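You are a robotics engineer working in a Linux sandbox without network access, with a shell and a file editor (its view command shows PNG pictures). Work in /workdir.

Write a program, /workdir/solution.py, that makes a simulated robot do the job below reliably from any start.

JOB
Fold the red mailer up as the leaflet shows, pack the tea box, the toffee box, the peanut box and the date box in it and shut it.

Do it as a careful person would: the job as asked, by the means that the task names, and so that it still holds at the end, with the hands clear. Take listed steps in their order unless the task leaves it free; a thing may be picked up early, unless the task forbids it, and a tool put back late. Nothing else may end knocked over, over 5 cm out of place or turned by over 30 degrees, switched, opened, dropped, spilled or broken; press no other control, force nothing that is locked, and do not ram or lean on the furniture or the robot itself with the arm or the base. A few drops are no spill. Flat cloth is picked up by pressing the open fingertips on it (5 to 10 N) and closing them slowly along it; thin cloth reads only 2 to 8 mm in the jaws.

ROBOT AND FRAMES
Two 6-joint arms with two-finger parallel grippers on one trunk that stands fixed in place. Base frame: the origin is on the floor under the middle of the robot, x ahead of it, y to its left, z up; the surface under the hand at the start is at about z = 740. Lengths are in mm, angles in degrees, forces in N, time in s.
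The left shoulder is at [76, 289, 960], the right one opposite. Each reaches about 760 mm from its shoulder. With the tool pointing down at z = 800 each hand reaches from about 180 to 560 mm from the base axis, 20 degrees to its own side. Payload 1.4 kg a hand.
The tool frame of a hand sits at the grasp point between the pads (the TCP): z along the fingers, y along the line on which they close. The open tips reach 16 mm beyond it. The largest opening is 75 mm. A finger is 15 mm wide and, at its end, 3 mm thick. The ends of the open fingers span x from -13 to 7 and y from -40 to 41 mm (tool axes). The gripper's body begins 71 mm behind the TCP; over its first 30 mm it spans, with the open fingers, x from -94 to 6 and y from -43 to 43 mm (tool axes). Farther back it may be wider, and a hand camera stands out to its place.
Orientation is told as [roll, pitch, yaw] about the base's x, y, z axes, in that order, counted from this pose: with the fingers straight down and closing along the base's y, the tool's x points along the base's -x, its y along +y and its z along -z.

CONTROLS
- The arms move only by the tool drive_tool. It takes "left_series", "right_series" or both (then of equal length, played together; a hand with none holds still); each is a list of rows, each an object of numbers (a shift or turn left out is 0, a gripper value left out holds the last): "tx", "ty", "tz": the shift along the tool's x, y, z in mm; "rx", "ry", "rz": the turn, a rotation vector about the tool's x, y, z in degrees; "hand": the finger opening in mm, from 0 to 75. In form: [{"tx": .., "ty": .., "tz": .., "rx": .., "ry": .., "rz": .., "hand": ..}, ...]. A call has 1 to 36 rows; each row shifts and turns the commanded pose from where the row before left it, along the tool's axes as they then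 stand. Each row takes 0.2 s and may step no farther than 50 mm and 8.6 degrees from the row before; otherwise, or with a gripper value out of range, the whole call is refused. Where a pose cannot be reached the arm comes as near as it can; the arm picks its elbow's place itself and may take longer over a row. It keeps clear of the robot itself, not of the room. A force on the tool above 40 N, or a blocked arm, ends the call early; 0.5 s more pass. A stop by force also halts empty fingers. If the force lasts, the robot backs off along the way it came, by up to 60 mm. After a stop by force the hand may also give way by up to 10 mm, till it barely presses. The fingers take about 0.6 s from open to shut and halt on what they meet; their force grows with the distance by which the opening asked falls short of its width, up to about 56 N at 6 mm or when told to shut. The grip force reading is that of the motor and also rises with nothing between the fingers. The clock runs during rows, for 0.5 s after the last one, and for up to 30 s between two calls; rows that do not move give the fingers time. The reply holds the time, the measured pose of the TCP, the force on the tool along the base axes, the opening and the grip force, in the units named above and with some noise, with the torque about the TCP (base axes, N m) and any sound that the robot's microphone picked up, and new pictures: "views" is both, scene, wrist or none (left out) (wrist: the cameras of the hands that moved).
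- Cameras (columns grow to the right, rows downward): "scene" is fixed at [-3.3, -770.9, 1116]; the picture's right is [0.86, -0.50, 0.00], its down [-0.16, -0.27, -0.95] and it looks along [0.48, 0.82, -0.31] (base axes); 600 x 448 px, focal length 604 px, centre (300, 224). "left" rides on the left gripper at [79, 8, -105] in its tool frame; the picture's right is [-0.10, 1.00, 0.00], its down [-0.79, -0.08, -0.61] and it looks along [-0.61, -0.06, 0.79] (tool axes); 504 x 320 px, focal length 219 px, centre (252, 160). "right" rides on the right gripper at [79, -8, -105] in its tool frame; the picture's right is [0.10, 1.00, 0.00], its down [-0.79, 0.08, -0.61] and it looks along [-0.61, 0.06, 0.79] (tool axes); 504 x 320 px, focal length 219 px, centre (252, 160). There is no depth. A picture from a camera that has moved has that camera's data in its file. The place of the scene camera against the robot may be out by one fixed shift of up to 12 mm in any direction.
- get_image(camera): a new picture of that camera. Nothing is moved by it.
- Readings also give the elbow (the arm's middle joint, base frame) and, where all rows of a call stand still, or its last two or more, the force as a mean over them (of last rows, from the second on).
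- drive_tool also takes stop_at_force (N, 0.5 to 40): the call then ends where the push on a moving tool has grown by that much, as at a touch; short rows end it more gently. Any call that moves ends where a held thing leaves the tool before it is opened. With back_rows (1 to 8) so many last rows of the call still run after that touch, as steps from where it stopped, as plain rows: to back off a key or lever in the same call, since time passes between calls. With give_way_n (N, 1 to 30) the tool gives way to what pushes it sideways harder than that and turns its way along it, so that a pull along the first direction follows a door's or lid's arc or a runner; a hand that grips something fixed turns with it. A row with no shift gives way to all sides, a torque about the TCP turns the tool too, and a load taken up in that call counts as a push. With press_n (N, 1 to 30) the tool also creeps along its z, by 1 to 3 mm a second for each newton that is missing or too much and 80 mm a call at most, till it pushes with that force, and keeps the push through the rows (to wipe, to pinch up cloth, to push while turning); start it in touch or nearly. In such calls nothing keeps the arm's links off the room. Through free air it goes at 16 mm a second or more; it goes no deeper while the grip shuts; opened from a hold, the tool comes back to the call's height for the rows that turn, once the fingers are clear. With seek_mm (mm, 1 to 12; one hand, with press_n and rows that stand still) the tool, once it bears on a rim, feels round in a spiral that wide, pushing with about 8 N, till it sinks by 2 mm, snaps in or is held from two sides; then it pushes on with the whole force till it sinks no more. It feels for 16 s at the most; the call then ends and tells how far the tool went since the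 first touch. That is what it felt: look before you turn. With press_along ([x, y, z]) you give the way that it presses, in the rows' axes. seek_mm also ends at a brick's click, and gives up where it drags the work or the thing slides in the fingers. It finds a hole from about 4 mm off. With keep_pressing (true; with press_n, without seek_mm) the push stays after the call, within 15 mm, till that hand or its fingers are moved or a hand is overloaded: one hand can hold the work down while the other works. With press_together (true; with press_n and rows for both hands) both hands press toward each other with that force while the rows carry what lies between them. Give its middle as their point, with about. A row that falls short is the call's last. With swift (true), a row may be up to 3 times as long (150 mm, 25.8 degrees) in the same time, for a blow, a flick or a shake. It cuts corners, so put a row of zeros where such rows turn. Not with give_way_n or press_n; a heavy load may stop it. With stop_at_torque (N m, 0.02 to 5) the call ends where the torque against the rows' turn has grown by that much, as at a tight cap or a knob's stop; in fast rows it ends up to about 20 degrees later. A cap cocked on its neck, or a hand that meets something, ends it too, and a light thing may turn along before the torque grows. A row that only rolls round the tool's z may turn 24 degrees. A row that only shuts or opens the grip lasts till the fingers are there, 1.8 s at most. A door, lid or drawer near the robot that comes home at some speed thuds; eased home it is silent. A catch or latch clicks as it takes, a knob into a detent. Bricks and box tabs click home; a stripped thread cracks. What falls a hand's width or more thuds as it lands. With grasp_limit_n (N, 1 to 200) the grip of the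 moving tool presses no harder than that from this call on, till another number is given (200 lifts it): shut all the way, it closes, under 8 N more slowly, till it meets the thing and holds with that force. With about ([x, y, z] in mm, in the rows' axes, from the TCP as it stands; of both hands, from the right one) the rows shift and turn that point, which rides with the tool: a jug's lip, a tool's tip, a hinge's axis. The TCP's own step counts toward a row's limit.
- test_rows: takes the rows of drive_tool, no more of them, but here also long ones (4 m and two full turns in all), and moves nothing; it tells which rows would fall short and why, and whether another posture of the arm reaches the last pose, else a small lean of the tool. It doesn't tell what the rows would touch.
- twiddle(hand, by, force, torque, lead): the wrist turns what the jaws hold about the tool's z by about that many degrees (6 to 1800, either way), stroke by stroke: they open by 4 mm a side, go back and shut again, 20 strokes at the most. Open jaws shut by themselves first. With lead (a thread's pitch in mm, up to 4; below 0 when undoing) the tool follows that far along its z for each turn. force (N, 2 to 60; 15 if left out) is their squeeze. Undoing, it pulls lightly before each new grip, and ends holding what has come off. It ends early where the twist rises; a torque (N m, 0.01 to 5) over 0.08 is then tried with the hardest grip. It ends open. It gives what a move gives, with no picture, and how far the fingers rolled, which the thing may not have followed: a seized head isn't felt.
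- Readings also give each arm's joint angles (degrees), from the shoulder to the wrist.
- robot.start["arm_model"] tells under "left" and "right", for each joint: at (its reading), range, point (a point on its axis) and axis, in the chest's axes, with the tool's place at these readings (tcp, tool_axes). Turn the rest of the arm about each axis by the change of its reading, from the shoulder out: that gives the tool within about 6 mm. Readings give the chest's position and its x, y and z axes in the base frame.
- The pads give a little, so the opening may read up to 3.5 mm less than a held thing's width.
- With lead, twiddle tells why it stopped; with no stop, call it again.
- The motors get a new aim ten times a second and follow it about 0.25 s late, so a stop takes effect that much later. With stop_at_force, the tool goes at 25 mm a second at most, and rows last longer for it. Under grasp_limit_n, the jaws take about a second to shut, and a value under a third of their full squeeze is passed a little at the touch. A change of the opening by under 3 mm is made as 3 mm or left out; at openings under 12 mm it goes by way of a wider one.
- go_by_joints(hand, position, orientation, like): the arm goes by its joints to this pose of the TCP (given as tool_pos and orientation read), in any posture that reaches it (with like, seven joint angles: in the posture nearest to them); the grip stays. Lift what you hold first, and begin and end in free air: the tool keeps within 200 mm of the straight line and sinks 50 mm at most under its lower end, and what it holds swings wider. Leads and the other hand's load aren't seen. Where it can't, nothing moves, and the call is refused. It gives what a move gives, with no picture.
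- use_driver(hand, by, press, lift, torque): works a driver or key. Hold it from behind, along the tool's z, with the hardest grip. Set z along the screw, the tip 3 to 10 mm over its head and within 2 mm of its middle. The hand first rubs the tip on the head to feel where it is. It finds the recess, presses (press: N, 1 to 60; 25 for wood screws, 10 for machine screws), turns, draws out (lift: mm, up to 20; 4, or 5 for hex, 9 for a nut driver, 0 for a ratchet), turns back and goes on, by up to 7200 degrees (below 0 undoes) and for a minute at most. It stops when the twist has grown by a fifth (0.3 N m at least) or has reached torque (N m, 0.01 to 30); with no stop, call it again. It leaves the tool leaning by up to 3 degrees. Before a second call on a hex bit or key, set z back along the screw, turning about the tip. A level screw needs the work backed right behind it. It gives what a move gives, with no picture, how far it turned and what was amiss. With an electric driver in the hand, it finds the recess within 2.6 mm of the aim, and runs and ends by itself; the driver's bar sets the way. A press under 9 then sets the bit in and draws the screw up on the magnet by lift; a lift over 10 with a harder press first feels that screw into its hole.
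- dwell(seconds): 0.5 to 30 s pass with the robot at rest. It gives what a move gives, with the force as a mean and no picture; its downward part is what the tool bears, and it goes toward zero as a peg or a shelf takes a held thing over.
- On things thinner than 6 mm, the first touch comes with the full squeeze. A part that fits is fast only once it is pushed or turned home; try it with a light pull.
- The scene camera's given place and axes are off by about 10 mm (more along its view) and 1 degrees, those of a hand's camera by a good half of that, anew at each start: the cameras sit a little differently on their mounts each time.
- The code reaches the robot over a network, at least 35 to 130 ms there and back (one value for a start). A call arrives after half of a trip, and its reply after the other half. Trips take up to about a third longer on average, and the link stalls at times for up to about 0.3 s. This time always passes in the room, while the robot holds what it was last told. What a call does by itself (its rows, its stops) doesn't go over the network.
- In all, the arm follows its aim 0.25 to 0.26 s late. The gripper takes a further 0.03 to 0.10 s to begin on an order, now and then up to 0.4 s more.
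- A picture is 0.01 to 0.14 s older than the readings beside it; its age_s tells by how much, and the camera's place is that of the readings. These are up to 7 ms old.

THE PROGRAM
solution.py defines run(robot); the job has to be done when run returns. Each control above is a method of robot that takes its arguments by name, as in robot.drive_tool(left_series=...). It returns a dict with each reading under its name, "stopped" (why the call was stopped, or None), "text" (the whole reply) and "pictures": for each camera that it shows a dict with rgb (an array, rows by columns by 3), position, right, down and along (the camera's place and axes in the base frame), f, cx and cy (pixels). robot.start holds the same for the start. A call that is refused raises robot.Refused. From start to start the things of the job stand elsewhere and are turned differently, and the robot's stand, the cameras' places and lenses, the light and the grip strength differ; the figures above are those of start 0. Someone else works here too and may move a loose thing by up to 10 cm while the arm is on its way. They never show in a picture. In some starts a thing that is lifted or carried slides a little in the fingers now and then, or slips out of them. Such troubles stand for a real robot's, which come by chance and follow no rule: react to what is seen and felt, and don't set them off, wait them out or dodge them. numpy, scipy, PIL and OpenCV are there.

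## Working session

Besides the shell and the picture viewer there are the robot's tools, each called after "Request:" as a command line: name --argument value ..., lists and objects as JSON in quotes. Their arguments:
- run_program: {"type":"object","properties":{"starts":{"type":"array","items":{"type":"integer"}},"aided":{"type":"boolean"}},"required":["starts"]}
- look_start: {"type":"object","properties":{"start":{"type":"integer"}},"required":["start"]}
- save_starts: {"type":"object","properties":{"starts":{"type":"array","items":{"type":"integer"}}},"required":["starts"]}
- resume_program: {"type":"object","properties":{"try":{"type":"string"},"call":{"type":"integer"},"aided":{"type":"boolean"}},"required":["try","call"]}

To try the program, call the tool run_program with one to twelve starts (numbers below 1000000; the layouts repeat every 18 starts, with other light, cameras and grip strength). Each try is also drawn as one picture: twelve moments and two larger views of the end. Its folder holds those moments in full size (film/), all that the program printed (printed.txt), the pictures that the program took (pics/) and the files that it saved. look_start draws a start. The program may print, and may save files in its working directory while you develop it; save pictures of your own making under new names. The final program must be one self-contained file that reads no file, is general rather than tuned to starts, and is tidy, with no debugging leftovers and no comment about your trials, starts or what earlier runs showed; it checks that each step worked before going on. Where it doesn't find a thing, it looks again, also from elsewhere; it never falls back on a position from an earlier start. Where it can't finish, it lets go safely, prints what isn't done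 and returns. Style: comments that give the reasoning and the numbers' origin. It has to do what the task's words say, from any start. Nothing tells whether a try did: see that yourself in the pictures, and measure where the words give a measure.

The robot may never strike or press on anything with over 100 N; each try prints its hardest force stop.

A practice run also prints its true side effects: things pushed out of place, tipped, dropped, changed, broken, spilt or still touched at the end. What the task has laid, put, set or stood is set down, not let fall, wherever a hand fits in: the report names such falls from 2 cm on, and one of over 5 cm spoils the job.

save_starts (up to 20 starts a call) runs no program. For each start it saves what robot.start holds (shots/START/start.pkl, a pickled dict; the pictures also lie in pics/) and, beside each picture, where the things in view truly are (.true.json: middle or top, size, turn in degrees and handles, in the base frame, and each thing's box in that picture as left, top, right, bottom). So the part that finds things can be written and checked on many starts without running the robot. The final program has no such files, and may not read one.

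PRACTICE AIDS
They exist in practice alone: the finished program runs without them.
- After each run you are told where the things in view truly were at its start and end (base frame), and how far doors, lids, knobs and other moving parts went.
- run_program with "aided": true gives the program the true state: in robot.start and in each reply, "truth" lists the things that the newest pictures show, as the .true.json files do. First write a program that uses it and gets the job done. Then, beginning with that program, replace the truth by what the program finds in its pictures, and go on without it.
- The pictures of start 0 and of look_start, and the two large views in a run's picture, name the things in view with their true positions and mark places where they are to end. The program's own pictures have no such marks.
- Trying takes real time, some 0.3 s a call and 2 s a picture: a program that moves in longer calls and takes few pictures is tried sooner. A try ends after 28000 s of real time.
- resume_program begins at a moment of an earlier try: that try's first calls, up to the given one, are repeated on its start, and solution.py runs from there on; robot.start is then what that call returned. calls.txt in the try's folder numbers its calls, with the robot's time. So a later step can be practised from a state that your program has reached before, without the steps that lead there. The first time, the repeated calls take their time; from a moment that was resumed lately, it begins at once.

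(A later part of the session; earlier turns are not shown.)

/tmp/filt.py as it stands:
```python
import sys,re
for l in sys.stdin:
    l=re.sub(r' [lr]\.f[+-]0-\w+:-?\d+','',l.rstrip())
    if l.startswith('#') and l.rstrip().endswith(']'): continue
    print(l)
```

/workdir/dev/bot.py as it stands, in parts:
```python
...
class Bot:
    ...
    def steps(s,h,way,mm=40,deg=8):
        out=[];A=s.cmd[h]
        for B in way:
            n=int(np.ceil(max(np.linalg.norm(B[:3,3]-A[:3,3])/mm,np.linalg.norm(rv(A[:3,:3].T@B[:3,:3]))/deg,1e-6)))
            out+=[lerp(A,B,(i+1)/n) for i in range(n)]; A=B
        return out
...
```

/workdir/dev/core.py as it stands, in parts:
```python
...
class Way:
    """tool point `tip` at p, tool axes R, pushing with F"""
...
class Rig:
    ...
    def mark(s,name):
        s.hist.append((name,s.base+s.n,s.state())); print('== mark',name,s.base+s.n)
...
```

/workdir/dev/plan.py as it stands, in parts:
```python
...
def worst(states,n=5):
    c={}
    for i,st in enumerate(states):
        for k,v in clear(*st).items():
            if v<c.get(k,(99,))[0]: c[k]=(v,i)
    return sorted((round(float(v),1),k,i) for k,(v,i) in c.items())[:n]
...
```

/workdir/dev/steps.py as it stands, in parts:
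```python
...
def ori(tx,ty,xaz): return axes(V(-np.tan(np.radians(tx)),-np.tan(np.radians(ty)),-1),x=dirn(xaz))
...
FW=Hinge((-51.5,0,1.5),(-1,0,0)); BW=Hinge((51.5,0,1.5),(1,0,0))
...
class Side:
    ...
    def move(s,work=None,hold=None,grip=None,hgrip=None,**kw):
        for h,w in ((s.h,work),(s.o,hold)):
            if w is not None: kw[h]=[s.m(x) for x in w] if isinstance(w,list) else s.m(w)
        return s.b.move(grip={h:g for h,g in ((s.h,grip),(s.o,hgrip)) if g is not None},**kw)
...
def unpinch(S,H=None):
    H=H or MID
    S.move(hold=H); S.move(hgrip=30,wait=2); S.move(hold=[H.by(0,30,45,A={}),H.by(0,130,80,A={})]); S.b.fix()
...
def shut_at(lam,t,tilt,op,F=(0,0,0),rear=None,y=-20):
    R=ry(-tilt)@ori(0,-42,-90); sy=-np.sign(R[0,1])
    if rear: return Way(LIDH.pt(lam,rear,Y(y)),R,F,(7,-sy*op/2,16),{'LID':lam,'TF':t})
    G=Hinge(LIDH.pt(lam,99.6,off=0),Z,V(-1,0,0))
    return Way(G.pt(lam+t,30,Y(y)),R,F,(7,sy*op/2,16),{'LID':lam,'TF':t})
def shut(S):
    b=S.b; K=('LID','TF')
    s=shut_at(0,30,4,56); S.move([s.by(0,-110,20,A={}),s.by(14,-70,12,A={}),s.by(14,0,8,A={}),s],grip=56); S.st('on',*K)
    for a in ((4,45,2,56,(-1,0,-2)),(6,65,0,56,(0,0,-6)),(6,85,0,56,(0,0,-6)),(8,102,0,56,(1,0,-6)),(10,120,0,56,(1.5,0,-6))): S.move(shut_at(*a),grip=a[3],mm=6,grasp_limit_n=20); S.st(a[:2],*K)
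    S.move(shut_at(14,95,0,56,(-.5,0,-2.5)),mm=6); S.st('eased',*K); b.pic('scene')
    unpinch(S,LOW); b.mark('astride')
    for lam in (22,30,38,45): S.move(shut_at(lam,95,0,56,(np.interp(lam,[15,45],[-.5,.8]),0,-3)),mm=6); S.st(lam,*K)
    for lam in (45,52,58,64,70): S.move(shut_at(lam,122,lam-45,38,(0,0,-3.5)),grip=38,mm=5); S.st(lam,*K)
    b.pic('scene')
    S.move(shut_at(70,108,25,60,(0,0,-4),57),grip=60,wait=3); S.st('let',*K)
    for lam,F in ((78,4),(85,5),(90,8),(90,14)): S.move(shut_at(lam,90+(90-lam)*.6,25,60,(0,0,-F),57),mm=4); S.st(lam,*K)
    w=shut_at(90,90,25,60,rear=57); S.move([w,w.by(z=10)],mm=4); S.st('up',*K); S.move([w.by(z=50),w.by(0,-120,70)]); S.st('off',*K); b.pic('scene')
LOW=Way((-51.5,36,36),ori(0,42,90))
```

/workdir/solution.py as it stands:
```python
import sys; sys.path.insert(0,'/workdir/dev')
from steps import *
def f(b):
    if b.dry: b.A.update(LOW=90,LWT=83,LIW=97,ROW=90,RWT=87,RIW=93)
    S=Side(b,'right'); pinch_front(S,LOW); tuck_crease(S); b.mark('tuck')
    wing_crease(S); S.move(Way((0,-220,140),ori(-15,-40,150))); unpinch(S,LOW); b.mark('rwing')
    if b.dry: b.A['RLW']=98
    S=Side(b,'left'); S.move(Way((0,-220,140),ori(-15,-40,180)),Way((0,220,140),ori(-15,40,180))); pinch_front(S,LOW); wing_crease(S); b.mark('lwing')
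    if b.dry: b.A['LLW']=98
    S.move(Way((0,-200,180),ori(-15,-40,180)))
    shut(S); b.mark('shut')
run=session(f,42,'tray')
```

```bash
cd /workdir && cat dev/geo.py dev/plan.py dev/kin.py; cat dry o p; cat tmp/filt.py
```

```text
"""offline model: mailer panels (frame: x toward lid, y left, z=0 table), hands, arms; distances and drawing"""
import numpy as np, cv2
from kin import *
from scipy.spatial import ConvexHull
def _p(uv,s): return np.array([(v,s*u) for u,v in uv],float)
def _sym(uv): return np.vstack([_p(uv,1),_p(uv,-1)[::-1]])
PAN={'base':(None,None,None,_sym([(93,-51.5),(93,51.5)])),
 'FW':('base',(-51.5,0),(0,1),_sym([(90,-111.8),(90,-51.5)])),
 'BW':('base',(51.5,0),(0,-1),_sym([(90,51.5),(90,112.4)])),
 'LID':('BW',(112.4,0),(0,-1),_sym([(82,112.4),(82,212)])),
 'TF':('LID',(212,0),(0,-1),_sym([(76,212),(76,248),(73,257),(67,263.5),(58,266.6)]))}
for n,s in (('L',1),('R',-1)):
    ear=[(90,55),(131,55),(135,59),(135,95),(110,109.7),(90,110.3)]
    PAN[n+'FE']=('FW',(0,90*s),(s,0),_p([(u,-v) for u,v in ear],s))
    PAN[n+'BE']=('BW',(0,90*s),(s,0),_p(ear,s))
    PAN[n+'OW']=('base',(0,93.25*s),(s,0),_p([(93.25,-53),(154.4,-53),(154.4,53),(93.25,53)],s))
    PAN[n+'WT']=(n+'OW',(0,154.4*s),(s,0),_p([(154.4,-49.3),(161.1,-49),(161.1,49),(154.4,49.3)],s))
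    PAN[n+'IW']=(n+'WT',(0,161.1*s),(s,0),_p([(161.1,-49),(218,-46),(218,46),(161.1,49)],s))
    PAN[n+'LW']=('LID',(0,82*s),(s,0),_p([(82,113),(93,117),(102,122.5),(112,131.5),(122,143.5),(132,157),(132,186.5),(82,204)],s))
def frames(A):
    F={'base':np.eye(4)}
    for k,(par,piv,ax,_) in PAN.items():
        if par:
            c=np.r_[piv,1.5]; R=Rv(np.r_[ax,0.]*A.get(k,0)); F[k]=F[par]@T(R,c-R@c)
    return F
def xf(M,P): return np.asarray(P)@M[:3,:3].T+M[:3,3]
def boxpts(x,y,z): return np.array([(a,b,c) for a in x for b in y for c in z],float)
def cyl(a,b,r,n=10):
    a=np.array(a,float);b=np.array(b,float); d=unit(b-a); u=unit(np.cross(d,[.3,.5,.8])); v=np.cross(d,u)
    t=np.arange(n)*2*np.pi/n; c=r*(np.cos(t)[:,None]*u+np.sin(t)[:,None]*v); return np.vstack([a+c,b+c])
LEV=[(16,-3,2.5),(-10,-23,8),(-30,-43,14.5),(-42,-63,19),(-50,-92,21),(-62,-92,21)]
def handparts(h,w):
    P={}
    for s in (1,-1):
        for i,(a,b) in enumerate(zip(LEV,LEV[1:])):
            P[f'f{"+" if s>0 else "-"}{i}']=np.array([(x,s*(w/2+t),z) for z,x0,th in (a,b) for x in (7,x0) for t in (0,th)],float)
    P['body']=boxpts((-94,7),(-43,43),(-62,-100))
    P['wrist']=cyl((-44,0,-100),(-44,0,-166),31)
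    P['cam']=boxpts((74,104),(8*SG[h]-15,8*SG[h]+15),(-103,-133))
    P['stalk']=boxpts((-10,80),(-12,12),(-112,-135))
    return P
def armparts(h,M):
    q,_=ik(h,M); F=chain(h,q)
    return {'j5':xf(F[4],cyl((0,0,-30),(0,0,40),32)),'j5m':xf(F[3],cyl((-88,0,73),(20,0,73),32)),'j4':xf(F[3],cyl((0,-40,0),(0,40,0),34)),
      'fore':xf(F[2],cyl((-55,0,20),(-60,0,245),33)),'upper':xf(F[1],cyl((0,0,0),(0,0,264),40))}
def solids(h,M,w,B,arm=True):
    S={k:xf(M,p) for k,p in handparts(h,w).items()}
    if arm: S.update({k:xf(inv(B),p) for k,p in armparts(h,B@M).items()})
    return S
def panels(A):
    F=frames(A); return {k:xf(F[k],np.vstack([np.c_[PAN[k][3],np.full(len(PAN[k][3]),z)] for z in (0,3)])) for k in PAN}
def dist(P,Q):
    """distance of two convex point sets (Frank-Wolfe GJK), negative = depth"""
    D=(P[:,None]-Q[None]).reshape(-1,3); H=ConvexHull(D); e=H.equations[:,3].max()
    return e   # lower bound when apart, exact depth when overlapping
def near(S1,S2,lim=8,skip=()):
    out={}
    for a,P in S1.items():
        for b,Q in S2.items():
            if b in skip or (P.min(0)-Q.max(0)).max()>lim or (Q.min(0)-P.max(0)).max()>lim: continue
            d=dist(P,Q)
            if d<lim: out[a,b]=d
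    return out
def world(B):
    return {'plat':xf(inv(B),boxpts((-200,140),(-400,400),(600,893))),'post':xf(inv(B),boxpts((-60,60),(-60,60),(893,1500)))}
def check(B,A,hands,lim=5,arms=25):
    S={h:solids(h,M,w,B) for h,(M,w) in hands.items()}; Pn=panels(A); msg=[]
    for h in S:
        m=margin(h,B@hands[h][0])
        if m<4: msg.append(f'{h[0]}:LIM{ik(h,B@hands[h][0])[0].round()}')
        best={}
        for (a,b),d in {**near(S[h],Pn,lim),**near(S[h],world(B),20)}.items():
            if d<best.get(b,(99,))[0]: best[b]=(d,a)
        msg+=[f'{h[0]}.{a}-{b}:{d:.0f}' for b,(d,a) in best.items()]
        z=min((P[:,2].min(),k) for k,P in S[h].items() if k[-1]!='0')
        if z[0]<lim: msg.append(f'{h[0]}.{z[1]}-table:{z[0]:.0f}')
    if len(S)==2:
        n=near(S['left'],S['right'],arms)
        if n: k=min(n,key=n.get); msg.append(f'ARMS {k[0]}-{k[1]}:{n[k]:.0f}')
    return ' '.join(msg)
def draw(B,A,hands,views=((200,25),(270,5),(180,89)),size=330,scale=0.6,centre=(0,0,90),title=''):
    sol=[(P,(200,50,50)) for P in panels(A).values()]
    for h,(M,w) in hands.items(): sol+=[(P,(90,140,230) if h=='left' else (90,200,110)) for P in solids(h,M,w,B).values()]
    ims=[]
    for az,el in views:
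        d=rz(az)@ry(-el)@[1.,0,0]; r=rz(az+90)@[1.,0,0]; u=np.cross(d,r)
        im=np.full((size,size,3),255,'u1'); Z=np.full((size,size),-1e9,'f4'); yy,xx=np.mgrid[:size,:size]
        for P,col in sol:
            Q=(P-centre)@np.array([r*scale,-u*scale,d*scale]).T+[size/2,size/2,0]; H=ConvexHull(Q)
            for sx,eq in zip(H.simplices,H.equations):
                if eq[2]<0.02: continue
                m=np.zeros((size,size),'u1'); cv2.fillConvexPoly(m,(Q[sx,:2]*16).astype('i4'),1,shift=4); i=np.nonzero(m)
                z=np.minimum(-(eq[0]*i[1]+eq[1]*i[0]+eq[3])/eq[2],Q[sx,2].max()); k=z>Z[i]; j=(i[0][k],i[1][k]); Z[j]=z[k]
                im[j]=np.array(col)*(0.55+0.45*abs(eq[:3]@unit([.4,-.5,.77])))
        ims.append(im)
    im=np.hstack(ims); cv2.putText(im,title,(4,14),0,.45,(0,0,0)); return im
def sheet(ims,cols=2,path='/workdir/tmp/m.png'):
    ims=list(ims)+[0*ims[0]+255]*(-len(ims)%cols)
    cv2.imwrite(path,np.vstack([np.hstack(ims[i:i+cols]) for i in range(0,len(ims),cols)])[...,::-1])
def clearance(B,As,h,M,w,other=None,skip=(),lim=30):
    """least clearance (capped) of a hand to panels in the states As, platform, table, joint limits and the other arm"""
    S=solids(h,M,w,B); c={'lim':margin(h,B@M)*2}
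    for A in As:
        for (a,b),d in near(S,panels(A),lim).items():
            if b in skip and a[0]=='f' and a[-1]=='0': continue
            c[a+'-'+b]=min(d,c.get(a+'-'+b,99))
    for (a,b),d in near(S,world(B),lim).items(): c[a+'-'+b]=d
    for k,P in S.items():
        if k[-1]!='0': c[k+'-table']=P[:,2].min()-(18 if k[0]!='f' else -5)
    for o in other or []:
        for (a,b),d in near(S,solids('left' if h=='right' else 'right',*o,B),lim+15).items(): c[a+'-o.'+b]=min(d-15,c.get(a+'-o.'+b,99))
    return sorted((round(v),k) for k,v in c.items())[:4]
def search(f,x0,sd,n=150,seed=0):
    rng=np.random.default_rng(seed); x=np.array(x0,float); sc=lambda c:-np.log(sum(np.exp(-min(v,40)/4) for v,_ in c))*4; best=f(x)
    for i in range(n):
        y=x+np.array(sd)*rng.normal(size=len(x))*(1-i/n*.8)*(rng.random(len(x))<.6); c=f(y)
        if c and sc(c)>sc(best): x,best=y,c
    return x.round(),best
"""fast clearance of hands to panels / each other / room, and a small optimiser"""
import numpy as np, functools, cv2
from core import *
import geo
from scipy.spatial import ConvexHull
def _edges(P,step=9):
    H=ConvexHull(P); E=set()
    for i,(sx,nb) in enumerate(zip(H.simplices,H.neighbors)):
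        for k in range(3):
            if abs(H.equations[i,:3]@H.equations[nb[k],:3])<.999: E.add(tuple(sorted(np.delete(sx,k))))
    return np.unique(np.vstack([np.linspace(P[a],P[b],int(np.linalg.norm(P[a]-P[b])/step)+2) for a,b in E]).round(1),axis=0)
def _planes(P): return np.unique(ConvexHull(P).equations.round(3),axis=0)
class Solid:
    def __init__(s,parts,step=12):
        s.names=list(parts); pl=[_planes(P) for P in parts.values()]; s.cut=np.cumsum([0]+[len(p) for p in pl])[:-1]; s.pl=np.vstack(pl).astype('f4')
        pts=[_edges(P,step) for P in parts.values()]; s.pts=np.vstack(pts); s.own=np.repeat(np.arange(len(pts)),[len(p) for p in pts])
    def sd(s,X): return np.maximum.reduceat(X.astype('f4')@s.pl[:,:3].T+s.pl[:,3],s.cut,axis=1)
@functools.lru_cache(None)
def hand(h,w): return Solid(geo.handparts(h,w))
def _grid(poly,step=7):
    out=[np.linspace(a,b,int(np.linalg.norm(a-b)/3)+2) for a,b in zip(poly,np.roll(poly,1,0))]
    g=np.mgrid[-270:270:step*2,-230:230:step*2].reshape(2,-1).T
    out.append(np.array([p for p in g if cv2.pointPolygonTest(poly.astype('f4'),tuple(map(float,p)),False)>0]).reshape(-1,2))
    P=np.vstack(out); return np.c_[P,np.full(len(P),1.5)]
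PP={k:_grid(v[3]) for k,v in geo.PAN.items()}; PN=list(PP); POWN=np.repeat(np.arange(len(PP)),[len(p) for p in PP.values()])
@functools.lru_cache(4096)
def _card(items):
    F=geo.frames(dict(items)); return np.vstack([geo.xf(F[k],PP[k]) for k in PP])
def card(A): return _card(tuple(sorted(A.items())))
def arm(h,M):
    F=chain(h,ik(h,M)[0]); L=lambda f,a,b,n:geo.xf(f,np.linspace(a,b,n))
    return np.vstack([L(F[4],(0,0,-10),(0,0,30),2),L(F[3],(-64,0,73),(0,0,73),4),L(F[3],(0,-15,0),(0,15,0),2),L(F[2],(-55,0,20),(-60,0,245),8)]),36
POSES=[T(rz(a),[410+x,y,740]) for x,y,a in ((0,0,0),(15,15,6),(-15,15,-6),(15,-15,-6),(-15,-15,6))]
def clear(A,hands,touch={},poses=POSES):
    """hands: {h:(Way,opening)}; touch: {h:panels that the fingertips may touch}"""
    c={}; C=card(A); B=poses[0]; W={}; AR={}
    for h,(w,op) in hands.items():
        S=hand(h,int(round(op/3)*3)); M=w.M; X=geo.xf(inv(M),C); k=(np.abs(X[:,1])<100)&(np.abs(X[:,0])<140)&(X[:,2]<50)
        if k.any():
            D=S.sd(X[k])-1.5; own=POWN[k]
            for p in np.unique(own):
                d=D[own==p].min(0)
                if PN[p] in touch.get(h,()):
                    for i,n in enumerate(S.names):
                        if n[0]=='f': d[i]+=12 if n[-1]=='0' else 5
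                c[f'{h[0]}.{S.names[d.argmin()]}-{PN[p]}']=d.min()+(10 if PN[p] in ('base','ROW','LOW') and PN[p] not in touch.get(h,()) and A.get(PN[p],0)==0 else 0)
        W[h]=P=geo.xf(M,S.pts); isf=np.array([n[0]=='f' for n in S.names])[S.own]
        k=S.pts[:,2]<-9; c[h[0]+'.table']=(P[k,2]-np.where(isf[k],-3,12)).min()
        a,r=arm(h,B@M); AR[h]=a=geo.xf(inv(B),a)
        c[h[0]+'.arm-card']=np.sqrt(((a[:8,None]-C[None,::3])**2).sum(2).min())-r
        Pb=geo.xf(B,P); ab=geo.xf(B,a)
        c[h[0]+'.plat']=min(np.maximum(Pb[:,0]-140,Pb[:,2]-893).min(),np.maximum(ab[:,0]-140,ab[:,2]-893).min()-r)-25
        m=[]
        for Bp in poses:
            Wb=w.to(Bp); q,over=ik(h,Wb.M); cq=q+jac(h,q,w.tip)[:3].T@Wb.F/KP if w.F.any() else q
            mm=np.minimum(np.minimum(q,cq)-LIM[:,0],LIM[:,1]-np.maximum(q,cq)); mm[2]=min(q[2],cq[2])-A2-12; m.append(mm-over)
        m=np.min(m,0); c[f'{h[0]}.j{m.argmin()+1}']=(m.min()-4)*3
    if len(hands)==2:
        for h,(w,op) in hands.items():
            S=hand(h,int(round(op/3)*3)); o=OTHER[h]; Mi=inv(w.M)
            D=S.sd(geo.xf(Mi,W[o])).min(0); c[f'{h[0]}.{S.names[D.argmin()]}-hand']=D.min()-12
            c[f'{h[0]}.hand-arm']=S.sd(geo.xf(Mi,AR[o])).min()-36-15
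        c['arms']=np.sqrt(((AR['left'][:,None]-AR['right'][None])**2).sum(2).min())-72-20
    return c
def worst(states,n=5):
    c={}
    for i,st in enumerate(states):
        for k,v in clear(*st).items():
            if v<c.get(k,(99,))[0]: c[k]=(v,i)
    return sorted((round(float(v),1),k,i) for k,(v,i) in c.items())[:n]
def optimise(f,x0,sd,gens=14,pop=24,seed=0,pen=None,cap=25):
    names=list(x0); x=np.array([x0[k] for k in names],float); s=np.array([sd.get(k,0) if isinstance(sd,dict) else sd for k in names],float); rng=np.random.default_rng(seed)
    def sc(y):
        p=dict(zip(names,y)); c=worst(f(**p),10)
        return -np.log(sum(np.exp(-min(v,cap)/3) for v,_,_ in c))*3-(pen(**p) if pen else 0)
    best=(sc(x),x)
    for g in range(gens):
        Y=x+s*rng.normal(size=(pop,len(x))); v=np.array([sc(y) for y in Y]); o=np.argsort(-v)[:pop//4]
        if v[o[0]]>best[0]: best=(v[o[0]],Y[o[0]])
        s=.65*s+.35*np.sqrt(((Y[o]-x)**2).mean(0)); x=Y[o].mean(0)
    if sc(x)>best[0]: best=(sc(x),x)
    p={k:int(round(v)) for k,v in zip(names,best[1])}; print(p,worst(f(**p))); return p
def ori(tx,ty,xaz):
    """hand whose body lies tx deg toward +x and ty deg toward +y of its tip, camera side toward azimuth xaz"""
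    return axes(V(-np.tan(np.radians(tx)),-np.tan(np.radians(ty)),-1),x=dirn(xaz))
def show(states,idx=None,**kw):
    geo.sheet([geo.draw(POSES[0],st[0],{h:(w.M,op) for h,(w,op) in st[1].items()},title=str(i),size=260,scale=.55,**kw) for i,st in enumerate(states) if idx is None or i in idx])
import numpy as np
from scipy.spatial.transform import Rotation as Rot
R0 = np.diag([-1.0, 1.0, -1.0])
def rx(a):
    a=np.radians(a); c,s=np.cos(a),np.sin(a); return np.array([[1,0,0],[0,c,-s],[0,s,c]])
def ry(a):
    a=np.radians(a); c,s=np.cos(a),np.sin(a); return np.array([[c,0,s],[0,1,0],[-s,0,c]])
def rz(a):
    a=np.radians(a); c,s=np.cos(a),np.sin(a); return np.array([[c,-s,0],[s,c,0],[0,0,1]])
def T(R=None,p=None):
    M=np.eye(4)
    if R is not None: M[:3,:3]=R
    if p is not None: M[:3,3]=p
    return M
def inv(M):
    return T(M[:3,:3].T, -M[:3,:3].T@M[:3,3])
def rpy2R(o): return rz(o[2])@ry(o[1])@rx(o[0])@R0
def R2rpy(R): return Rot.from_matrix(R@R0.T).as_euler('xyz',degrees=True)
def rv(R): return Rot.from_matrix(R).as_rotvec(degrees=True)
def Rv(v): return Rot.from_rotvec(v,degrees=True).as_matrix()
def unit(v):
    v=np.asarray(v,float); return v/np.linalg.norm(v)
SG={'left':1,'right':-1}
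LIM=np.array([[-148,173],[-88,118],[2,175],[-88,88],[2,178],[-118,118]],float)
L1,L2,A2,L3,L4,OFF=264.0,252.24,13.76,74.0,166.3,44.0
def chain(side,q):
    """frames after each joint"""
    s=SG[side]
    F=[]
    M=T(rz(-s*q[0]),[60,300*s,960]); F.append(M)
    M=M@T(ry(q[1]),[20,0,0]); F.append(M)
    M=M@T(ry(q[2]),[0,0,L1]); F.append(M)
    M=M@T(ry(q[3]),[-60,0,245]); F.append(M)
    M=M@T(rx(-s*(q[4]-90)),[0,0,L3]); F.append(M)
    M=M@T(rz(-s*q[5])); F.append(M)
    M=M@T(None,[OFF,0,L4]); F.append(M)
    return F
def fk(side,q): return chain(side,q)[-1]
def ik(side,M):
    s=SG[side]; R=M[:3,:3]
    W=M[:3,3]-L4*R[:,2]-OFF*R[:,0]-[60,300*s,960]
    az=np.degrees(np.arctan2(W[1],W[0]))
    Rl=rz(-az)@R; z=Rl[:,2]
    a=np.degrees(np.arcsin(np.clip(-z[1],-1,1)))
    tot=np.degrees(np.arctan2(z[0],z[2]))%360
    E=(ry(tot)@rx(a)).T@Rl
    q6=-s*np.degrees(np.arctan2(E[1,0],E[0,0]))
    r=np.hypot(W[0],W[1])-20-L3*np.sin(np.radians(tot)); h=W[2]-L3*np.cos(np.radians(tot))
    d=np.hypot(r,h)
    c=(d*d-L1*L1-L2*L2)/(2*L1*L2)
    over=max(0,d-L1-L2)
    e=np.arccos(np.clip(c,-1,1))
    q2=np.degrees(np.arctan2(r,h)-np.arctan2(L2*np.sin(e),L1+L2*np.cos(e)))
    q3=np.degrees(e)+A2
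    q=np.array([-s*az,q2,q3,tot-q2-q3,90-s*a,q6])
    return q,over
def margin(side,M):
    q,over=ik(side,M)
    m=np.minimum(q-LIM[:,0],LIM[:,1]-q)
    m[2]=min(m[2],q[2]-A2-15)
    return m.min()-over
def q6(r,side):
    q=r[side+'_joint angles']; return np.array(q[:2]+q[3:],float)
def pose(r,side): return T(rpy2R(r[side+'_orientation']),r[side+'_tool_pos'])
def jac(side,q,tip=(0,0,0)):
    F=chain(side,q); s=SG[side]; p=(F[-1]@np.r_[tip,1])[:3]
    ax=[-s*F[0][:3,2],F[1][:3,1],F[2][:3,1],F[3][:3,1],-s*F[4][:3,0],-s*F[5][:3,2]]
    return np.array([np.r_[np.cross(a,p-f[:3,3]),a] for a,f in zip(ax,F)]).T
#!/usr/bin/env python3
import sys,os,pickle; sys.path.insert(0,'/workdir/dev'); sys.path.insert(0,'/workdir')
from core import *
class Fake:
    Refused=Exception; dry=True
    def __init__(s,st): s.start=st; s.r=dict(st); s.r['pictures']={}; s.t=0
    def drive_tool(s,**kw):
        b=robot_b[0]
        for h in SG:
            for row in kw.get(h+'_series',[]):
                if 'hand' in row: s.r[h+'_opening']=row['hand']
            M=fk(h,ik(h,b.goal[h].M)[0]-b.cal[h]); s.r[h+'_tool_pos']=list(M[:3,3]); s.r[h+'_orientation']=list(R2rpy(M[:3,:3]))
        s.t+=.6+.2*max(len(kw.get(h+'_series',[])) for h in SG); s.r['clock']=round(s.t,1)
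        return dict(s.r)
    def dwell(s,seconds): s.t+=seconds; return dict(s.r)
    def get_image(s,camera): return dict(pictures={camera:s.start['pictures'][camera]},stopped=None)
import solution
os.chdir('/workdir/tmp')
f=Fake(pickle.load(open('/workdir/shots/17/start.pkl','rb'))); solution.run(f)
print('\n'.join(l[:220] for l in open('out.txt').read().splitlines() if not l.startswith('==')).replace('np.float64','')); print('dry time',round(f.t))
if len(sys.argv)>1:
    import geo; I=robot_b[0].ims
    geo.sheet([geo.draw(*I[int(i)][:3],title=I[int(i)][3],size=280,scale=.52) for i in sys.argv[1:]])
#!/bin/bash
cat $(ls -d /workdir/runs/* | tail -1)/out.txt | cut -c1-220 | head -${1:-70}
#!/bin/bash
cd /workdir; D=$(ls -d /workdir/runs/* | tail -1); python3 dev/mont.py $(ls $D/pics/*.png | grep -v 000_ | tail -${1:-6}) "${@:2}"
import sys,re
for l in sys.stdin:
    l=re.sub(r' [lr]\.f[+-][01]-\w+:-?\d+','',l.rstrip())
    if l.startswith('#') and l.rstrip().endswith(']'): continue
    print(l)
```

```bash
cd /workdir && ./dry | python3 tmp/filt.py; cat runs/042*/out.txt | tail -30; ls runs/042*/ runs/042*/film 2>/dev/null | head -40
```

```text
# {'LID': 6, 'TF': 65} [ 13.2  20.  172.6] r.body-TF:0 r.body-RLW:5
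# {'LID': 6, 'TF': 85} [ 11.1  20.  162.4] r.body-TF:-3 r.body-RLW:5
# {'LID': 8, 'TF': 102} [  8.9  20.  152.2] r.body-TF:-3 r.body-RLW:2
# {'LID': 10, 'TF': 120} [ 10.3  20.  142.4] r.body-TF:2 r.body-RLW:0
# {'LID': 14, 'TF': 95} [ -1.4  20.  150.7] r.body-TF:-14 r.body-RLW:-4
dry time 130
144 60 r [ -25.1 -193.7   50.7] F [-0.4  4.8 -3.7] op40 [416, 8, 742] -89.0  RIW=28
145 set r [ -24.9 -233.1   24.8] F [ 0.1 -0.1 -0.2] op40 [416, 8, 742] -89.0  RIW=10
== mark lifted 145
146 under r [  -4.9 -207.9    7.7] F [ 1.3  2.5 -1.4] op0 [416, 8, 742] -89.0  RIW=12
147 (25, 10) r [  -3.2 -177.4   61.9] F [ 0.3  2.1 -0.6] op0 [416, 8, 742] -89.0  RIW=22 ROW=19
148 (70, 12) r [  -5.4 -115.9   85.8] F [ 0.5  2.  -2.2] op0 [416, 8, 742] -89.0  RBE=87 RIW=17 ROW=64
149 (90, 12) r [ -7.9 -87.6  80.5] F [-0.4  0.8 -0.4] op0 [416, 8, 742] -89.0  RBE=89 RIW=14 ROW=87
== mark raised 149
150 open r [ -8.7 -86.2  78.1] F [-0.1  1.  -1. ] op46 [416, 8, 742] -89.0  ROW=90
151 (90, 30, 35, 22) r [ -9.8 -80.6  76.7] F [-0.2  2.9 -1.6] op46 [416, 8, 742] -89.0  RBE=90 RIW=18 RWT=0
152 (90, 50, 38, 22) r [-10.  -75.3  69.7] F [ 0.8  3.1 -4.6] op46 [416, 8, 741] -89.0  RIW=21 RWT=0
153 (90, 70, 40, 22) r [ -9.4 -74.2  59.2] F [ 0.5  1.6 -4.6] op46 [416, 8, 741] -89.0  RIW=17 RWT=0
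154 (90, 90, 40, 22) r [ -8.2 -69.   49.7] F [-0.4 -0.5 -3.5] op46 [416, 8, 741] -89.0  RIW=25 RWT=0
155 (90, 100, 47, 26) r [ -7.7 -72.2  40.9] F [ 0.1 -1.4 -4. ] op40 [416, 8, 741] -89.0  RIW=47 RWT=0
156 (90, 97, 60, 36) r [ -9.4 -71.6  26.7] F [-1.  -1.9 -0.7] op33 [416, 8, 741] -89.0  RFE=90 RIW=60 RWT=0
157 (90, 96, 65, 46) r [ -9.4 -70.1  18.5] F [-0.9 -2.  -0.7] op33 [416, 8, 741] -89.0  RIW=61 ROW=90 RWT=0
== mark rolled 157
158 ease r [ -7.9 -72.   22.7] F [-0.1 -2.7  1.1] op33 [416, 8, 742] -89.0  RIW=63 RWT=0
159 shut r [ -8.7 -82.7  24.7] F [-0.8 -1.6  2.9] op9 [416, 8, 742] -89.0 1 RIW=110 ROW=90 RWT=0
== mark shut 159
160 9 r [ -9.8 -83.6  21.7] F [-2.4 -1.6  0.6] op11 [417, 8, 741] -88.0  BW=90 RIW=107 RWT=0
   ! None {'heard': 'click'}
161 13 r [ -9.9 -84.9  21. ] F [-2.  -1.  -0.4] op13 [417, 8, 741] -88.0  RIW=98 RWT=0
162 17 r [-10.3 -85.9  20.6] F [-2.5 -0.6  0.9] op16 [417, 8, 741] -88.0  RIW=91 RWT=0
163 light r [-10.2 -86.4  20.3] F [-1.  -0.4 -3. ] op18 [417, 8, 741] -88.0  RIW=91 RWT=0
164 opened r [-10.  -84.5  18.3] F [-0.2 -1.   1.2] op30 [417, 8, 742] -88.0  RIW=92 ROW=90 RWT=0
165 off r [-42.8 -97.7  82.2] F [-0.4 -0.1  0.8] op30 [416, 8, 742] -89.0  RIW=93 RWT=0
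169 done l [-49.2 165.7 119.5] F [ 0.1 -0.5 -1. ] op30 [415, 8, 741] -89.0  BW=89
== mark tray 170
== mark end 170
runs/042_start17/:
calls.txt
film
film.png
hist.pkl
log.pkl
out.txt
pics
printed.txt
solution.py

runs/042_start17/film:
00_245s.png
01_259s.png
02_259s.png
03_275s.png
04_290s.png
05_305s.png
06_305s.png
07_323s.png
08_340s.png
09_345s.png
10_345s.png
11_345s.png
```

View /workdir/runs/042_start17/film.png

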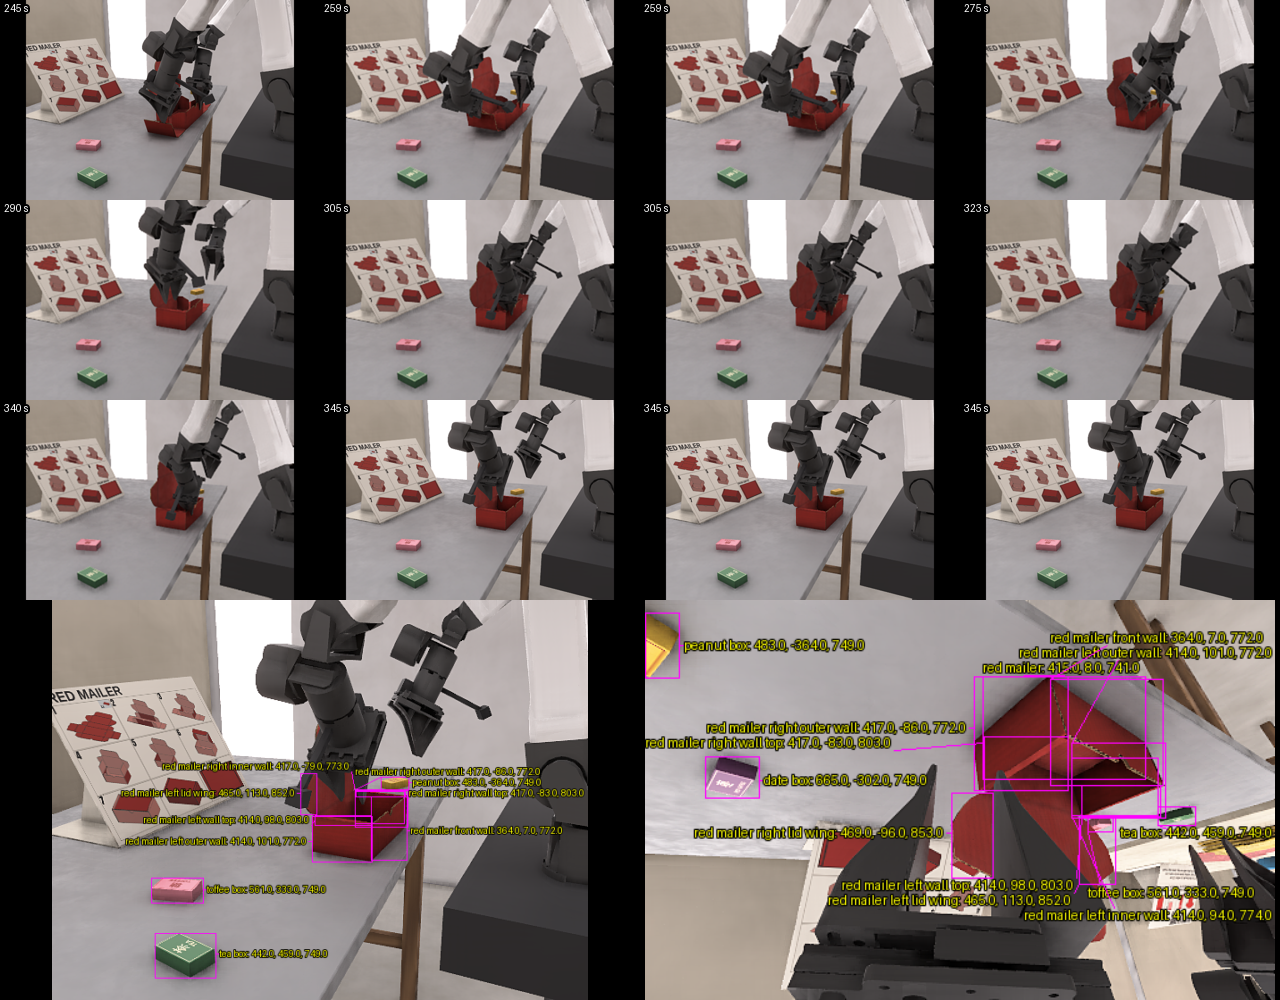

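```bash
cd /workdir && cat tmp/s5.py | head -40; ls tmp; cat runs/042*/printed.txt | head -40
```

```text
import sys; sys.path.insert(0,'/workdir/dev')
from plan import *
from steps import *
A0=dict(FW=90,BW=90,RFE=90,RBE=90,LFE=90,LBE=90,LOW=90,LWT=85,LIW=95,ROW=90,RWT=85,RIW=95,RLW=95,LLW=95)
def at(lam,t,tilt,op,F=(0,0,0),y=-10,side=20):
    R=ry(-tilt)@ori(0,-side,-90); sy=-np.sign(R[0,1])
    G=Hinge(LIDH.pt(lam,99.6,off=0),Z,V(-1,0,0))
    return Way(G.pt(lam+t,30,Y(y)),R,F,(7,sy*op/2,16),{'LID':lam,'TF':t})
for side,y in ((20,-10),(35,-10),(45,-35),(55,-45)):
    print(side)
    for a in ((0,30,-15,64),(6,85,-20,64,(0,0,-6)),(10,120,-25,34),(40,120,0,34),(70,120,25,34)):
        w=at(*a,y=y,side=side); print('  ',ik('right',w.to(POSES[0]).M)[0].round(),worst([({**A0,**w.A},{'right':(w,a[3])},{'right':['TF','LID']})],3))
al.pkl
filt.py
fit.py
g1.py
g2.py
g3.py
g4.py
gr.py
half.py
hist.pkl
lag.py
leaf.png
leaf.py
log.pkl
m.png
m2.png
out.txt
piv.py
poses.npy
rect.py
rect2.py
s1.py
s2.py
s3.py
s4.py
s5.py
scenes0.png
scenes1.png
state.pkl
steps_old.py
stiff.py
t1.py
t2.py
top.py
```

```bash
cd /workdir && cat > tmp/s6.py <<'E'
import sys; sys.path.insert(0,'/workdir/dev')
from plan import *
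from steps import *
A0=dict(FW=90,BW=90,RFE=90,RBE=90,LFE=90,LBE=90,LOW=90,LWT=85,LIW=95,ROW=90,RWT=85,RIW=95,RLW=95,LLW=95)
for y,z,ty in ((36,36,42),(46,42,50),(50,44,52),(46,46,56),(55,46,52),(60,46,48)):
    H=Way((-51.5,y,z),ori(0,ty,90),(0,0,-12))
    st=[]
    for a in ((4,45,2,56,(-1,0,-2)),(6,65,0,56,(0,0,-6)),(6,85,0,56,(0,0,-6)),(8,102,0,56,(1,0,-6)),(10,120,0,56,(1.5,0,-6)),(12,95,0,56)):
        w=shut_at(*a); st.append(({**A0,**w.A},{'right':(w,a[3]),'left':(H,3)},{'right':['TF','LID'],'left':['FW']}))
    print(y,z,ty,worst(st,7))
E
python3 tmp/s6.py
```

```text
36 36 42 [(-14.4, 'l.body-TF', 5), (-5.6, 'l.body-LLW', 5), (-1.3, 'l.hand-arm', 5), (0.2, 'l.f+3-hand', 5), (5.0, 'l.f+1-FW', 0), (8.7, 'l.arm-card', 0), (12.4, 'r.f+0-TF', 0)]
46 42 50 [(-13.7, 'l.hand-arm', 4), (-7.6, 'l.body-TF', 5), (-2.2, 'l.body-LLW', 4), (0.6, 'l.f+3-hand', 5), (3.3, 'l.f+1-LIW', 0), (3.3, 'l.f+1-LWT', 0), (5.0, 'l.f+1-FW', 0)]
50 44 52 [(-11.7, 'l.hand-arm', 1), (-5.0, 'l.body-TF', 2), (0.9, 'l.f+1-LIW', 0), (0.9, 'l.f+1-LWT', 0), (1.2, 'l.body-LLW', 1), (2.8, 'l.f+3-hand', 4), (5.0, 'l.f+1-FW', 0)]
46 46 56 [(-3.4, 'l.body-TF', 2), (1.9, 'l.f+1-LIW', 0), (1.9, 'l.f+1-LWT', 0), (2.8, 'l.body-LLW', 1), (2.8, 'l.f+3-hand', 4), (5.0, 'l.f+1-FW', 0), (6.1, 'l.f+1-LOW', 0)]
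55 46 52 [(-9.8, 'l.hand-arm', 0), (-3.4, 'l.body-TF', 2), (-0.6, 'l.f+1-LIW', 0), (-0.6, 'l.f+1-LWT', 0), (3.5, 'l.f+3-hand', 3), (3.8, 'l.f+1-LFE', 0), (3.9, 'l.f+1-LOW', 0)]
60 46 48 [(-14.5, 'l.hand-arm', 4), (-3.7, 'l.body-TF', 2), (-1.5, 'l.f+1-LIW', 0), (-1.5, 'l.f+1-LWT', 0), (2.9, 'l.f+1-LFE', 0), (3.4, 'l.f+1-LOW', 0), (3.6, 'l.f+3-hand', 3)]
```

```bash
cd /workdir && python3 - <<'E'
s=open('dev/steps.py').read()
s=s.replace("    unpinch(S,LOW); b.mark('astride')\n","    b.mark('astride')\n")
open('dev/steps.py','w').write(s)
s=open('solution.py').read()
s=s.replace("    S.move(Way((0,-200,180),ori(-15,-40,180)))\n","    S.move(Way((0,-200,180),ori(-15,-40,180))); unpinch(S,LOW); S.move(hold=Way((-40,230,140),ori(-15,40,150))); b.mark('wings')\n")
open('solution.py','w').write(s)
E
./dry | python3 tmp/filt.py
```

```text
dry time 133
```

Request:
resume_program --try "042_start17" --call 170 --aided true

```text
start 17: the program ran to its end; ended at 481 s after 75 calls; force stops 0; side effects: none; picture: runs/043_start17/film.png
truly, at the start (base frame, mm): red mailer middle [432.0, 25.0, 741.0], turned -90.0 degrees; tea box middle [442.0, 459.0, 749.0], turned -10.0 degrees; red mailer inside top [436.0, 25.0, 743.0], turned -90.0 degrees; toffee box middle [561.0, 333.0, 749.0], turned 17.0 degrees; peanut box middle [483.0, -364.0, 749.0], turned -113.0 degrees; date box middle [665.0, -302.0, 749.0], turned 169.0 degrees; red mailer left front ear middle [352.0, 137.0, 741.0], turned to -0.0 degrees (shut 90.0, open 0.0); red mailer front wall middle [351.0, 25.0, 741.0], turned to 0.0 degrees (shut 90.0, open 0.0); red mailer left outer wall middle [433.0, 149.0, 741.0], turned to -0.0 degrees (shut 90.0, open 0.0); red mailer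 left wall top middle [433.0, 182.0, 741.0], turned to -0.0 degrees (shut 90.0, open 0.0); red mailer left inner wall middle [433.0, 215.0, 741.0], turned to -0.0 degrees (shut 90.0, open 0.0); red mailer left back ear middle [513.0, 137.0, 741.0], turned to 0.0 degrees (shut 90.0, open 0.0); red mailer right front ear middle [351.0, -88.0, 741.0], turned to -0.0 degrees (shut 90.0, open 0.0); red mailer back wall middle [514.0, 24.0, 741.0], turned to -0.0 degrees (shut 90.0, open 0.0); red mailer right outer wall middle [432.0, -99.0, 741.0], turned to -0.0 degrees (shut 90.0, open 0.0); red mailer left lid wing middle [595.0, 128.0, 741.0], turned to 0.0 degrees (shut 90.0, open 0.0)
truly, at the end (base frame, mm): red mailer middle [360.0, 16.0, 742.0], turned -75.0 degrees; tea box middle [442.0, 459.0, 749.0], turned -10.0 degrees; red mailer inside top [364.0, 17.0, 743.0], turned -75.0 degrees; toffee box middle [561.0, 333.0, 749.0], turned 17.0 degrees; peanut box middle [483.0, -364.0, 749.0], turned -113.0 degrees; date box middle [665.0, -302.0, 749.0], turned 169.0 degrees; red mailer left lid wing middle [345.0, 120.0, 835.0], turned to -10.6 degrees (shut 90.0, open 0.0); red mailer left wall top middle [338.0, 104.0, 802.0], turned to 94.9 degrees (shut 90.0, open 0.0); red mailer left outer wall middle [337.0, 107.0, 772.0], turned to 89.6 degrees (shut 90.0, open 0.0); red mailer left inner wall middle [339.0, 100.0, 772.0], turned to 84.5 degrees (shut 90.0, open 0.0); red mailer left front ear middle [310.0, 96.0, 770.0], turned to 89.5 degrees (shut 90.0, open 0.0); red mailer lid middle [369.0, 19.0, 831.0], turned to 53.8 degrees (shut 90.0, open 0.0); red mailer tuck flap middle [304.0, 2.0, 864.0], turned to 26.1 degrees (shut 90.0, open 0.0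); red mailer back wall middle [410.0, 29.0, 772.0], turned to 91.2 degrees (shut 90.0, open 0.0); red mailer right wall top middle [383.0, -71.0, 803.0], turned to 86.7 degrees (shut 90.0, open 0.0); red mailer right lid wing middle [378.0, -64.0, 813.0], turned to 88.9 degrees (shut 90.0, open 0.0)
truly, parts that move: red mailer left front ear turns from 90 (shut) to 0 (open) degrees: -0 at the start, -0 to 89.5 on the way, 89.5 at the end; red mailer front wall turns from 90 (shut) to 0 (open) degrees: 0 at the start, 0 to 91.3 on the way, 91 at the end; red mailer left outer wall turns from 90 (shut) to 0 (open) degrees: -0 at the start, -0 to 89.6 on the way, 89.6 at the end; red mailer left wall top turns from 90 (shut) to 0 (open) degrees: -0 at the start, -0 to 95.1 on the way, 94.9 at the end; red mailer left inner wall turns from 90 (shut) to 0 (open) degrees: -0 at the start, -0 to 96.8 on the way, 84.5 at the end; red mailer left back ear turns from 90 (shut) to 0 (open) degrees: 0 at the start, 0 to 89.5 on the way, 89.5 at the end; red mailer right front ear turns from 90 (shut) to 0 (open) degrees: -0 at the start, -0 to 90.6 on the way, 89.5 at the end; red mailer back wall turns from 90 (shut) to 0 (open) degrees: -0 at the start, -0 to 91.3 on the way, 91.2 at the end
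```

```bash
cd /workdir && ./o 90
```

```text
173 pinch l [-53.   38.4  32.9] F [ -0.1   0.2 -14.6] op3 [416, 8, 742] -89.0  BW=89 FW=90 LBE=89 LFE=90 LIW=97 LLW=1 LOW=90 LWT=82 RBE=89 RFE=89 RIW=93 RLW=1 ROW=90 RWT=87 TF=-1
175 gripped r [ 50.6 -52.1 187.8] F [-0.3 -0.5  0.5] op2 [416, 8, 742] -89.0  LID=2 TF=-2
176 25 r [ 36.2 -53.  188.4] F [ 2.7  0.6 -0.1] op2 [416, 8, 742] -89.0  LID=6 TF=17
177 50 r [ 27.9 -53.7 180.6] F [ 3.7  1.8 -0.4] op2 [416, 8, 741] -89.0  LID=6 TF=42
178 70 r [ 24.1 -54.1 171.5] F [ 3.8  2.  -0.7] op2 [416, 8, 742] -89.0  LID=5 TF=64
180 back r [ 34.8 -53.  186.7] F [ 0.5  0.8 -1. ] op2 [416, 8, 742] -89.0 1 LID=3 TF=29
182 free r [  23.3 -163.5  207.3] F [ 1.   1.3 -1.1] op36 [416, 8, 742] -89.0 1 LID=1 TF=29
== mark tuck 182
183 behind r [  69.7 -120.   112.2] F [ 0.2  0.1 -0.2] op0 [416, 8, 742] -89.0  
184 0 r [  45.3 -118.8  111. ] F [-0.2  0.6 -0.3] op0 [416, 8, 742] -89.0 1 BW=91 RLW=8
185 25 r [  34.2 -118.   112. ] F [-1.2  2.1 -0.7] op0 [416, 8, 743] -89.0 2 BW=93 FW=91 RLW=14
186 50 r [  23.  -111.8  111.1] F [ 0.1  4.7 -1. ] op0 [416, 8, 743] -89.0 2 RLW=33
187 open r [ 14.4 -98.2 112.7] F [-0.8  2.7 -0. ] op62 [416, 8, 743] -89.0 1 FW=91 RLW=68
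188 90 r [ 14.6 -85.5 113.3] F [0.5 3.2 0.3] op62 [416, 8, 742] -89.0 1 RLW=89
189 110 r [ 18.6 -73.8 112.9] F [ 0.6  3.5 -0.1] op62 [416, 8, 742] -89.0 1 BW=92 RLW=111
190 130 r [ 28.1 -63.5 113.6] F [1.1 3.5 0.3] op53 [416, 8, 742] -89.0  LID=-1 RLW=130
191 145 r [ 35.6 -55.6 114. ] F [1.8 2.9 0.6] op44 [416, 8, 741] -89.0  BW=90 FW=90 LID=-3 RLW=143
192 shut r [ 44.9 -47.8 110.5] F [ 0.1  1.5 -0.5] op7 [416, 8, 742] -89.0  BW=92 LID=0 RLW=172
193 opened r [ 16.8 -61.6 110.2] F [ 0.7  1.3 -0.2] op50 [416, 8, 742] -89.0  LID=-1 RLW=124
194 free r [  14.7 -142.8  111.5] F [ 0.5  1.1 -0.4] op62 [416, 8, 742] -89.0  BW=90 RLW=91
== mark rwing 198
202 pinch r [-55.  -42.5  31.1] F [ -0.2   0.8 -16.1] op3 [413, 7, 742] -89.0  
203 behind l [ 70.9 118.2 112.8] F [ 0.3  0.4 -0.2] op0 [413, 7, 742] -89.0  
204 0 l [ 45.  117.  111.2] F [-1.2  0.5 -0.2] op0 [413, 7, 742] -89.0  LLW=6
205 25 l [ 34.3 115.7 113.3] F [-1.5 -1.  -0.7] op0 [413, 7, 743] -89.0 2 BW=93 FW=91 LLW=10
206 50 l [ 27.7 107.7 115.8] F [-2.6 -1.6 -0.9] op0 [413, 7, 743] -89.0 2 LLW=17
207 open l [ 26.4  99.4 114.8] F [-2.1 -3.1 -0.9] op62 [412, 7, 743] -89.0 2 BW=91 LLW=25
208 90 l [ 33.4  91.6 115.9] F [-2.7 -4.9 -1.5] op62 [412, 7, 743] -89.0 2 LLW=21
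209 110 l [ 39.2  78.7 116.7] F [-2.9 -4.1 -1.4] op62 [412, 7, 743] -89.0 2 BW=93 LID=7 LLW=18
210 130 l [ 41.4  63.4 117.8] F [-1.4 -2.4 -0.6] op52 [412, 7, 743] -89.0 2 LLW=21
211 145 l [ 47.9  53.9 118.2] F [-1.1 -1.  -0.7] op43 [412, 7, 743] -89.0 2 LID=5 LLW=21
212 shut l [ 49.4  46.7 112.8] F [-0.8 -0.6 -0.5] op0 [412, 7, 743] -89.0 2 LID=6 LLW=23
213 opened l [ 34.5  59.8 115.9] F [-2.7  1.1 -0.7] op49 [407, 10, 743] -86.0 2 LID=8 LLW=19 RLW=88
214 free l [ 16.7 141.  112.9] F [ 0.6 -0.4 -0.4] op62 [405, 11, 742] -85.0 1 BW=91 LLW=10
== mark lwing 214
== mark wings 219
220 on l [ 37.8  18.8 188.1] F [ 0.4 -0.4 -0.7] op57 [409, 9, 741] -88.0  FW=89 LID=1 TF=29
221 (4, 45) l [ 17.6  21.  181. ] F [-0.1 -0.6 -2.8] op57 [403, 10, 742] -87.0  FW=91 LID=6 TF=36
222 (6, 65) l [ 15.2  24.5 162.5] F [-0.3 -0.  -3.4] op57 [399, 10, 741] -86.0  LID=12 TF=38
223 (6, 85) l [ 14.   24.1 157. ] F [-0.3 -0.6 -4.7] op57 [392, 9, 741] -86.0  LID=11 TF=34
224 (8, 102) l [ 17.   24.3 156.7] F [ 0.8 -2.1 -7.3] op57 [392, 9, 741] -86.0  LID=10 TF=34
225 (10, 120) l [ 25.   23.5 157.3] F [  1.3  -3.7 -10.8] op57 [393, 8, 741] -85.0  LID=6 TF=34
226 eased l [  3.4  19.4 156.2] F [-0.4 -1.4 -4.7] op57 [388, 6, 741] -86.0  LID=15 TF=34
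== mark astride 227
228 22 l [ -2.7  19.2 154.1] F [-0.4 -2.5 -7.3] op57 [388, 6, 741] -86.0  LID=18 TF=34
229 30 l [-20.8  19.2 144.8] F [ 1.  -2.7 -7.3] op57 [388, 6, 741] -86.0  FW=90 LID=31 LIW=96 LLW=8 LWT=84 TF=34
230 38 l [-38.1  19.7 130.5] F [ 2.  -2.3 -6.7] op57 [388, 6, 741] -86.0  LID=44 LIW=89 LLW=4 LWT=91 TF=34
231 45 l [-40.   18.2 118.4] F [ 1.5 -1.6 -6.5] op57 [397, 4, 741] -87.0  LID=54 LIW=86 LLW=-0 LWT=94 TF=34
232 45 l [-29.9  20.  103.1] F [ 0.8 -0.9 -5.2] op38 [401, 4, 751] -88.0 11 LID=57 LIW=84 LLW=-2 LWT=95 TF=34
233 52 l [-22.6  19.4  98.1] F [-0.8 -0.5 -4.2] op38 [402, 4, 746] -88.0 5 LID=60 LLW=-5 TF=34
234 58 l [-30.2  20.4  88. ] F [ 0.4 -1.5 -5. ] op38 [389, 5, 742] -85.0  LID=67 LLW=-10 TF=34
235 64 l [-33.2  20.4  78.9] F [ 0.6 -1.5 -5.7] op38 [389, 5, 742] -85.0  LID=75 LLW=-16 TF=34
236 70 l [-35.3  20.5  70.1] F [ 1.9 -2.7 -7.3] op38 [389, 5, 742] -85.0  LID=83 LLW=-22 TF=34
238 let l [ 8.1 20.8 92.2] F [ 0.6 -1.6 -5.6] op59 [381, 4, 742] -86.0  LID=87 LLW=-24 TF=30
239 78 l [ 8.4 18.4 92.5] F [ 3.3 -3.8 -9. ] op59 [382, 1, 741] -86.0  LID=87 TF=29
240 85 l [10.1 14.6 92.3] F [  4.6  -4.5 -11.8] op59 [384, -4, 741] -86.0  LID=87 TF=28
241 90 l [ 8.6 15.9 89.5] F [  8.7  -7.9 -19. ] op59 [384, -4, 741] -86.0  LID=87 TF=24
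242 90 l [ 5.4 19.6 80.6] F [  7.2  -6.8 -22.8] op58 [384, -4, 741] -86.0  LID=87 TF=24
243 up l [ 8.7 11.2 95.8] F [ 1.1 -1.4 -3.5] op60 [382, -5, 742] -86.0  FW=91 LID=87 TF=26
244 off l [ -4.  138.6 136.9] F [ 0.9 -0.5 -1.1] op60 [360, 16, 742] -75.0  FW=93 LID=54 LLW=-11 TF=26
== mark shut 245
== mark end 245
```

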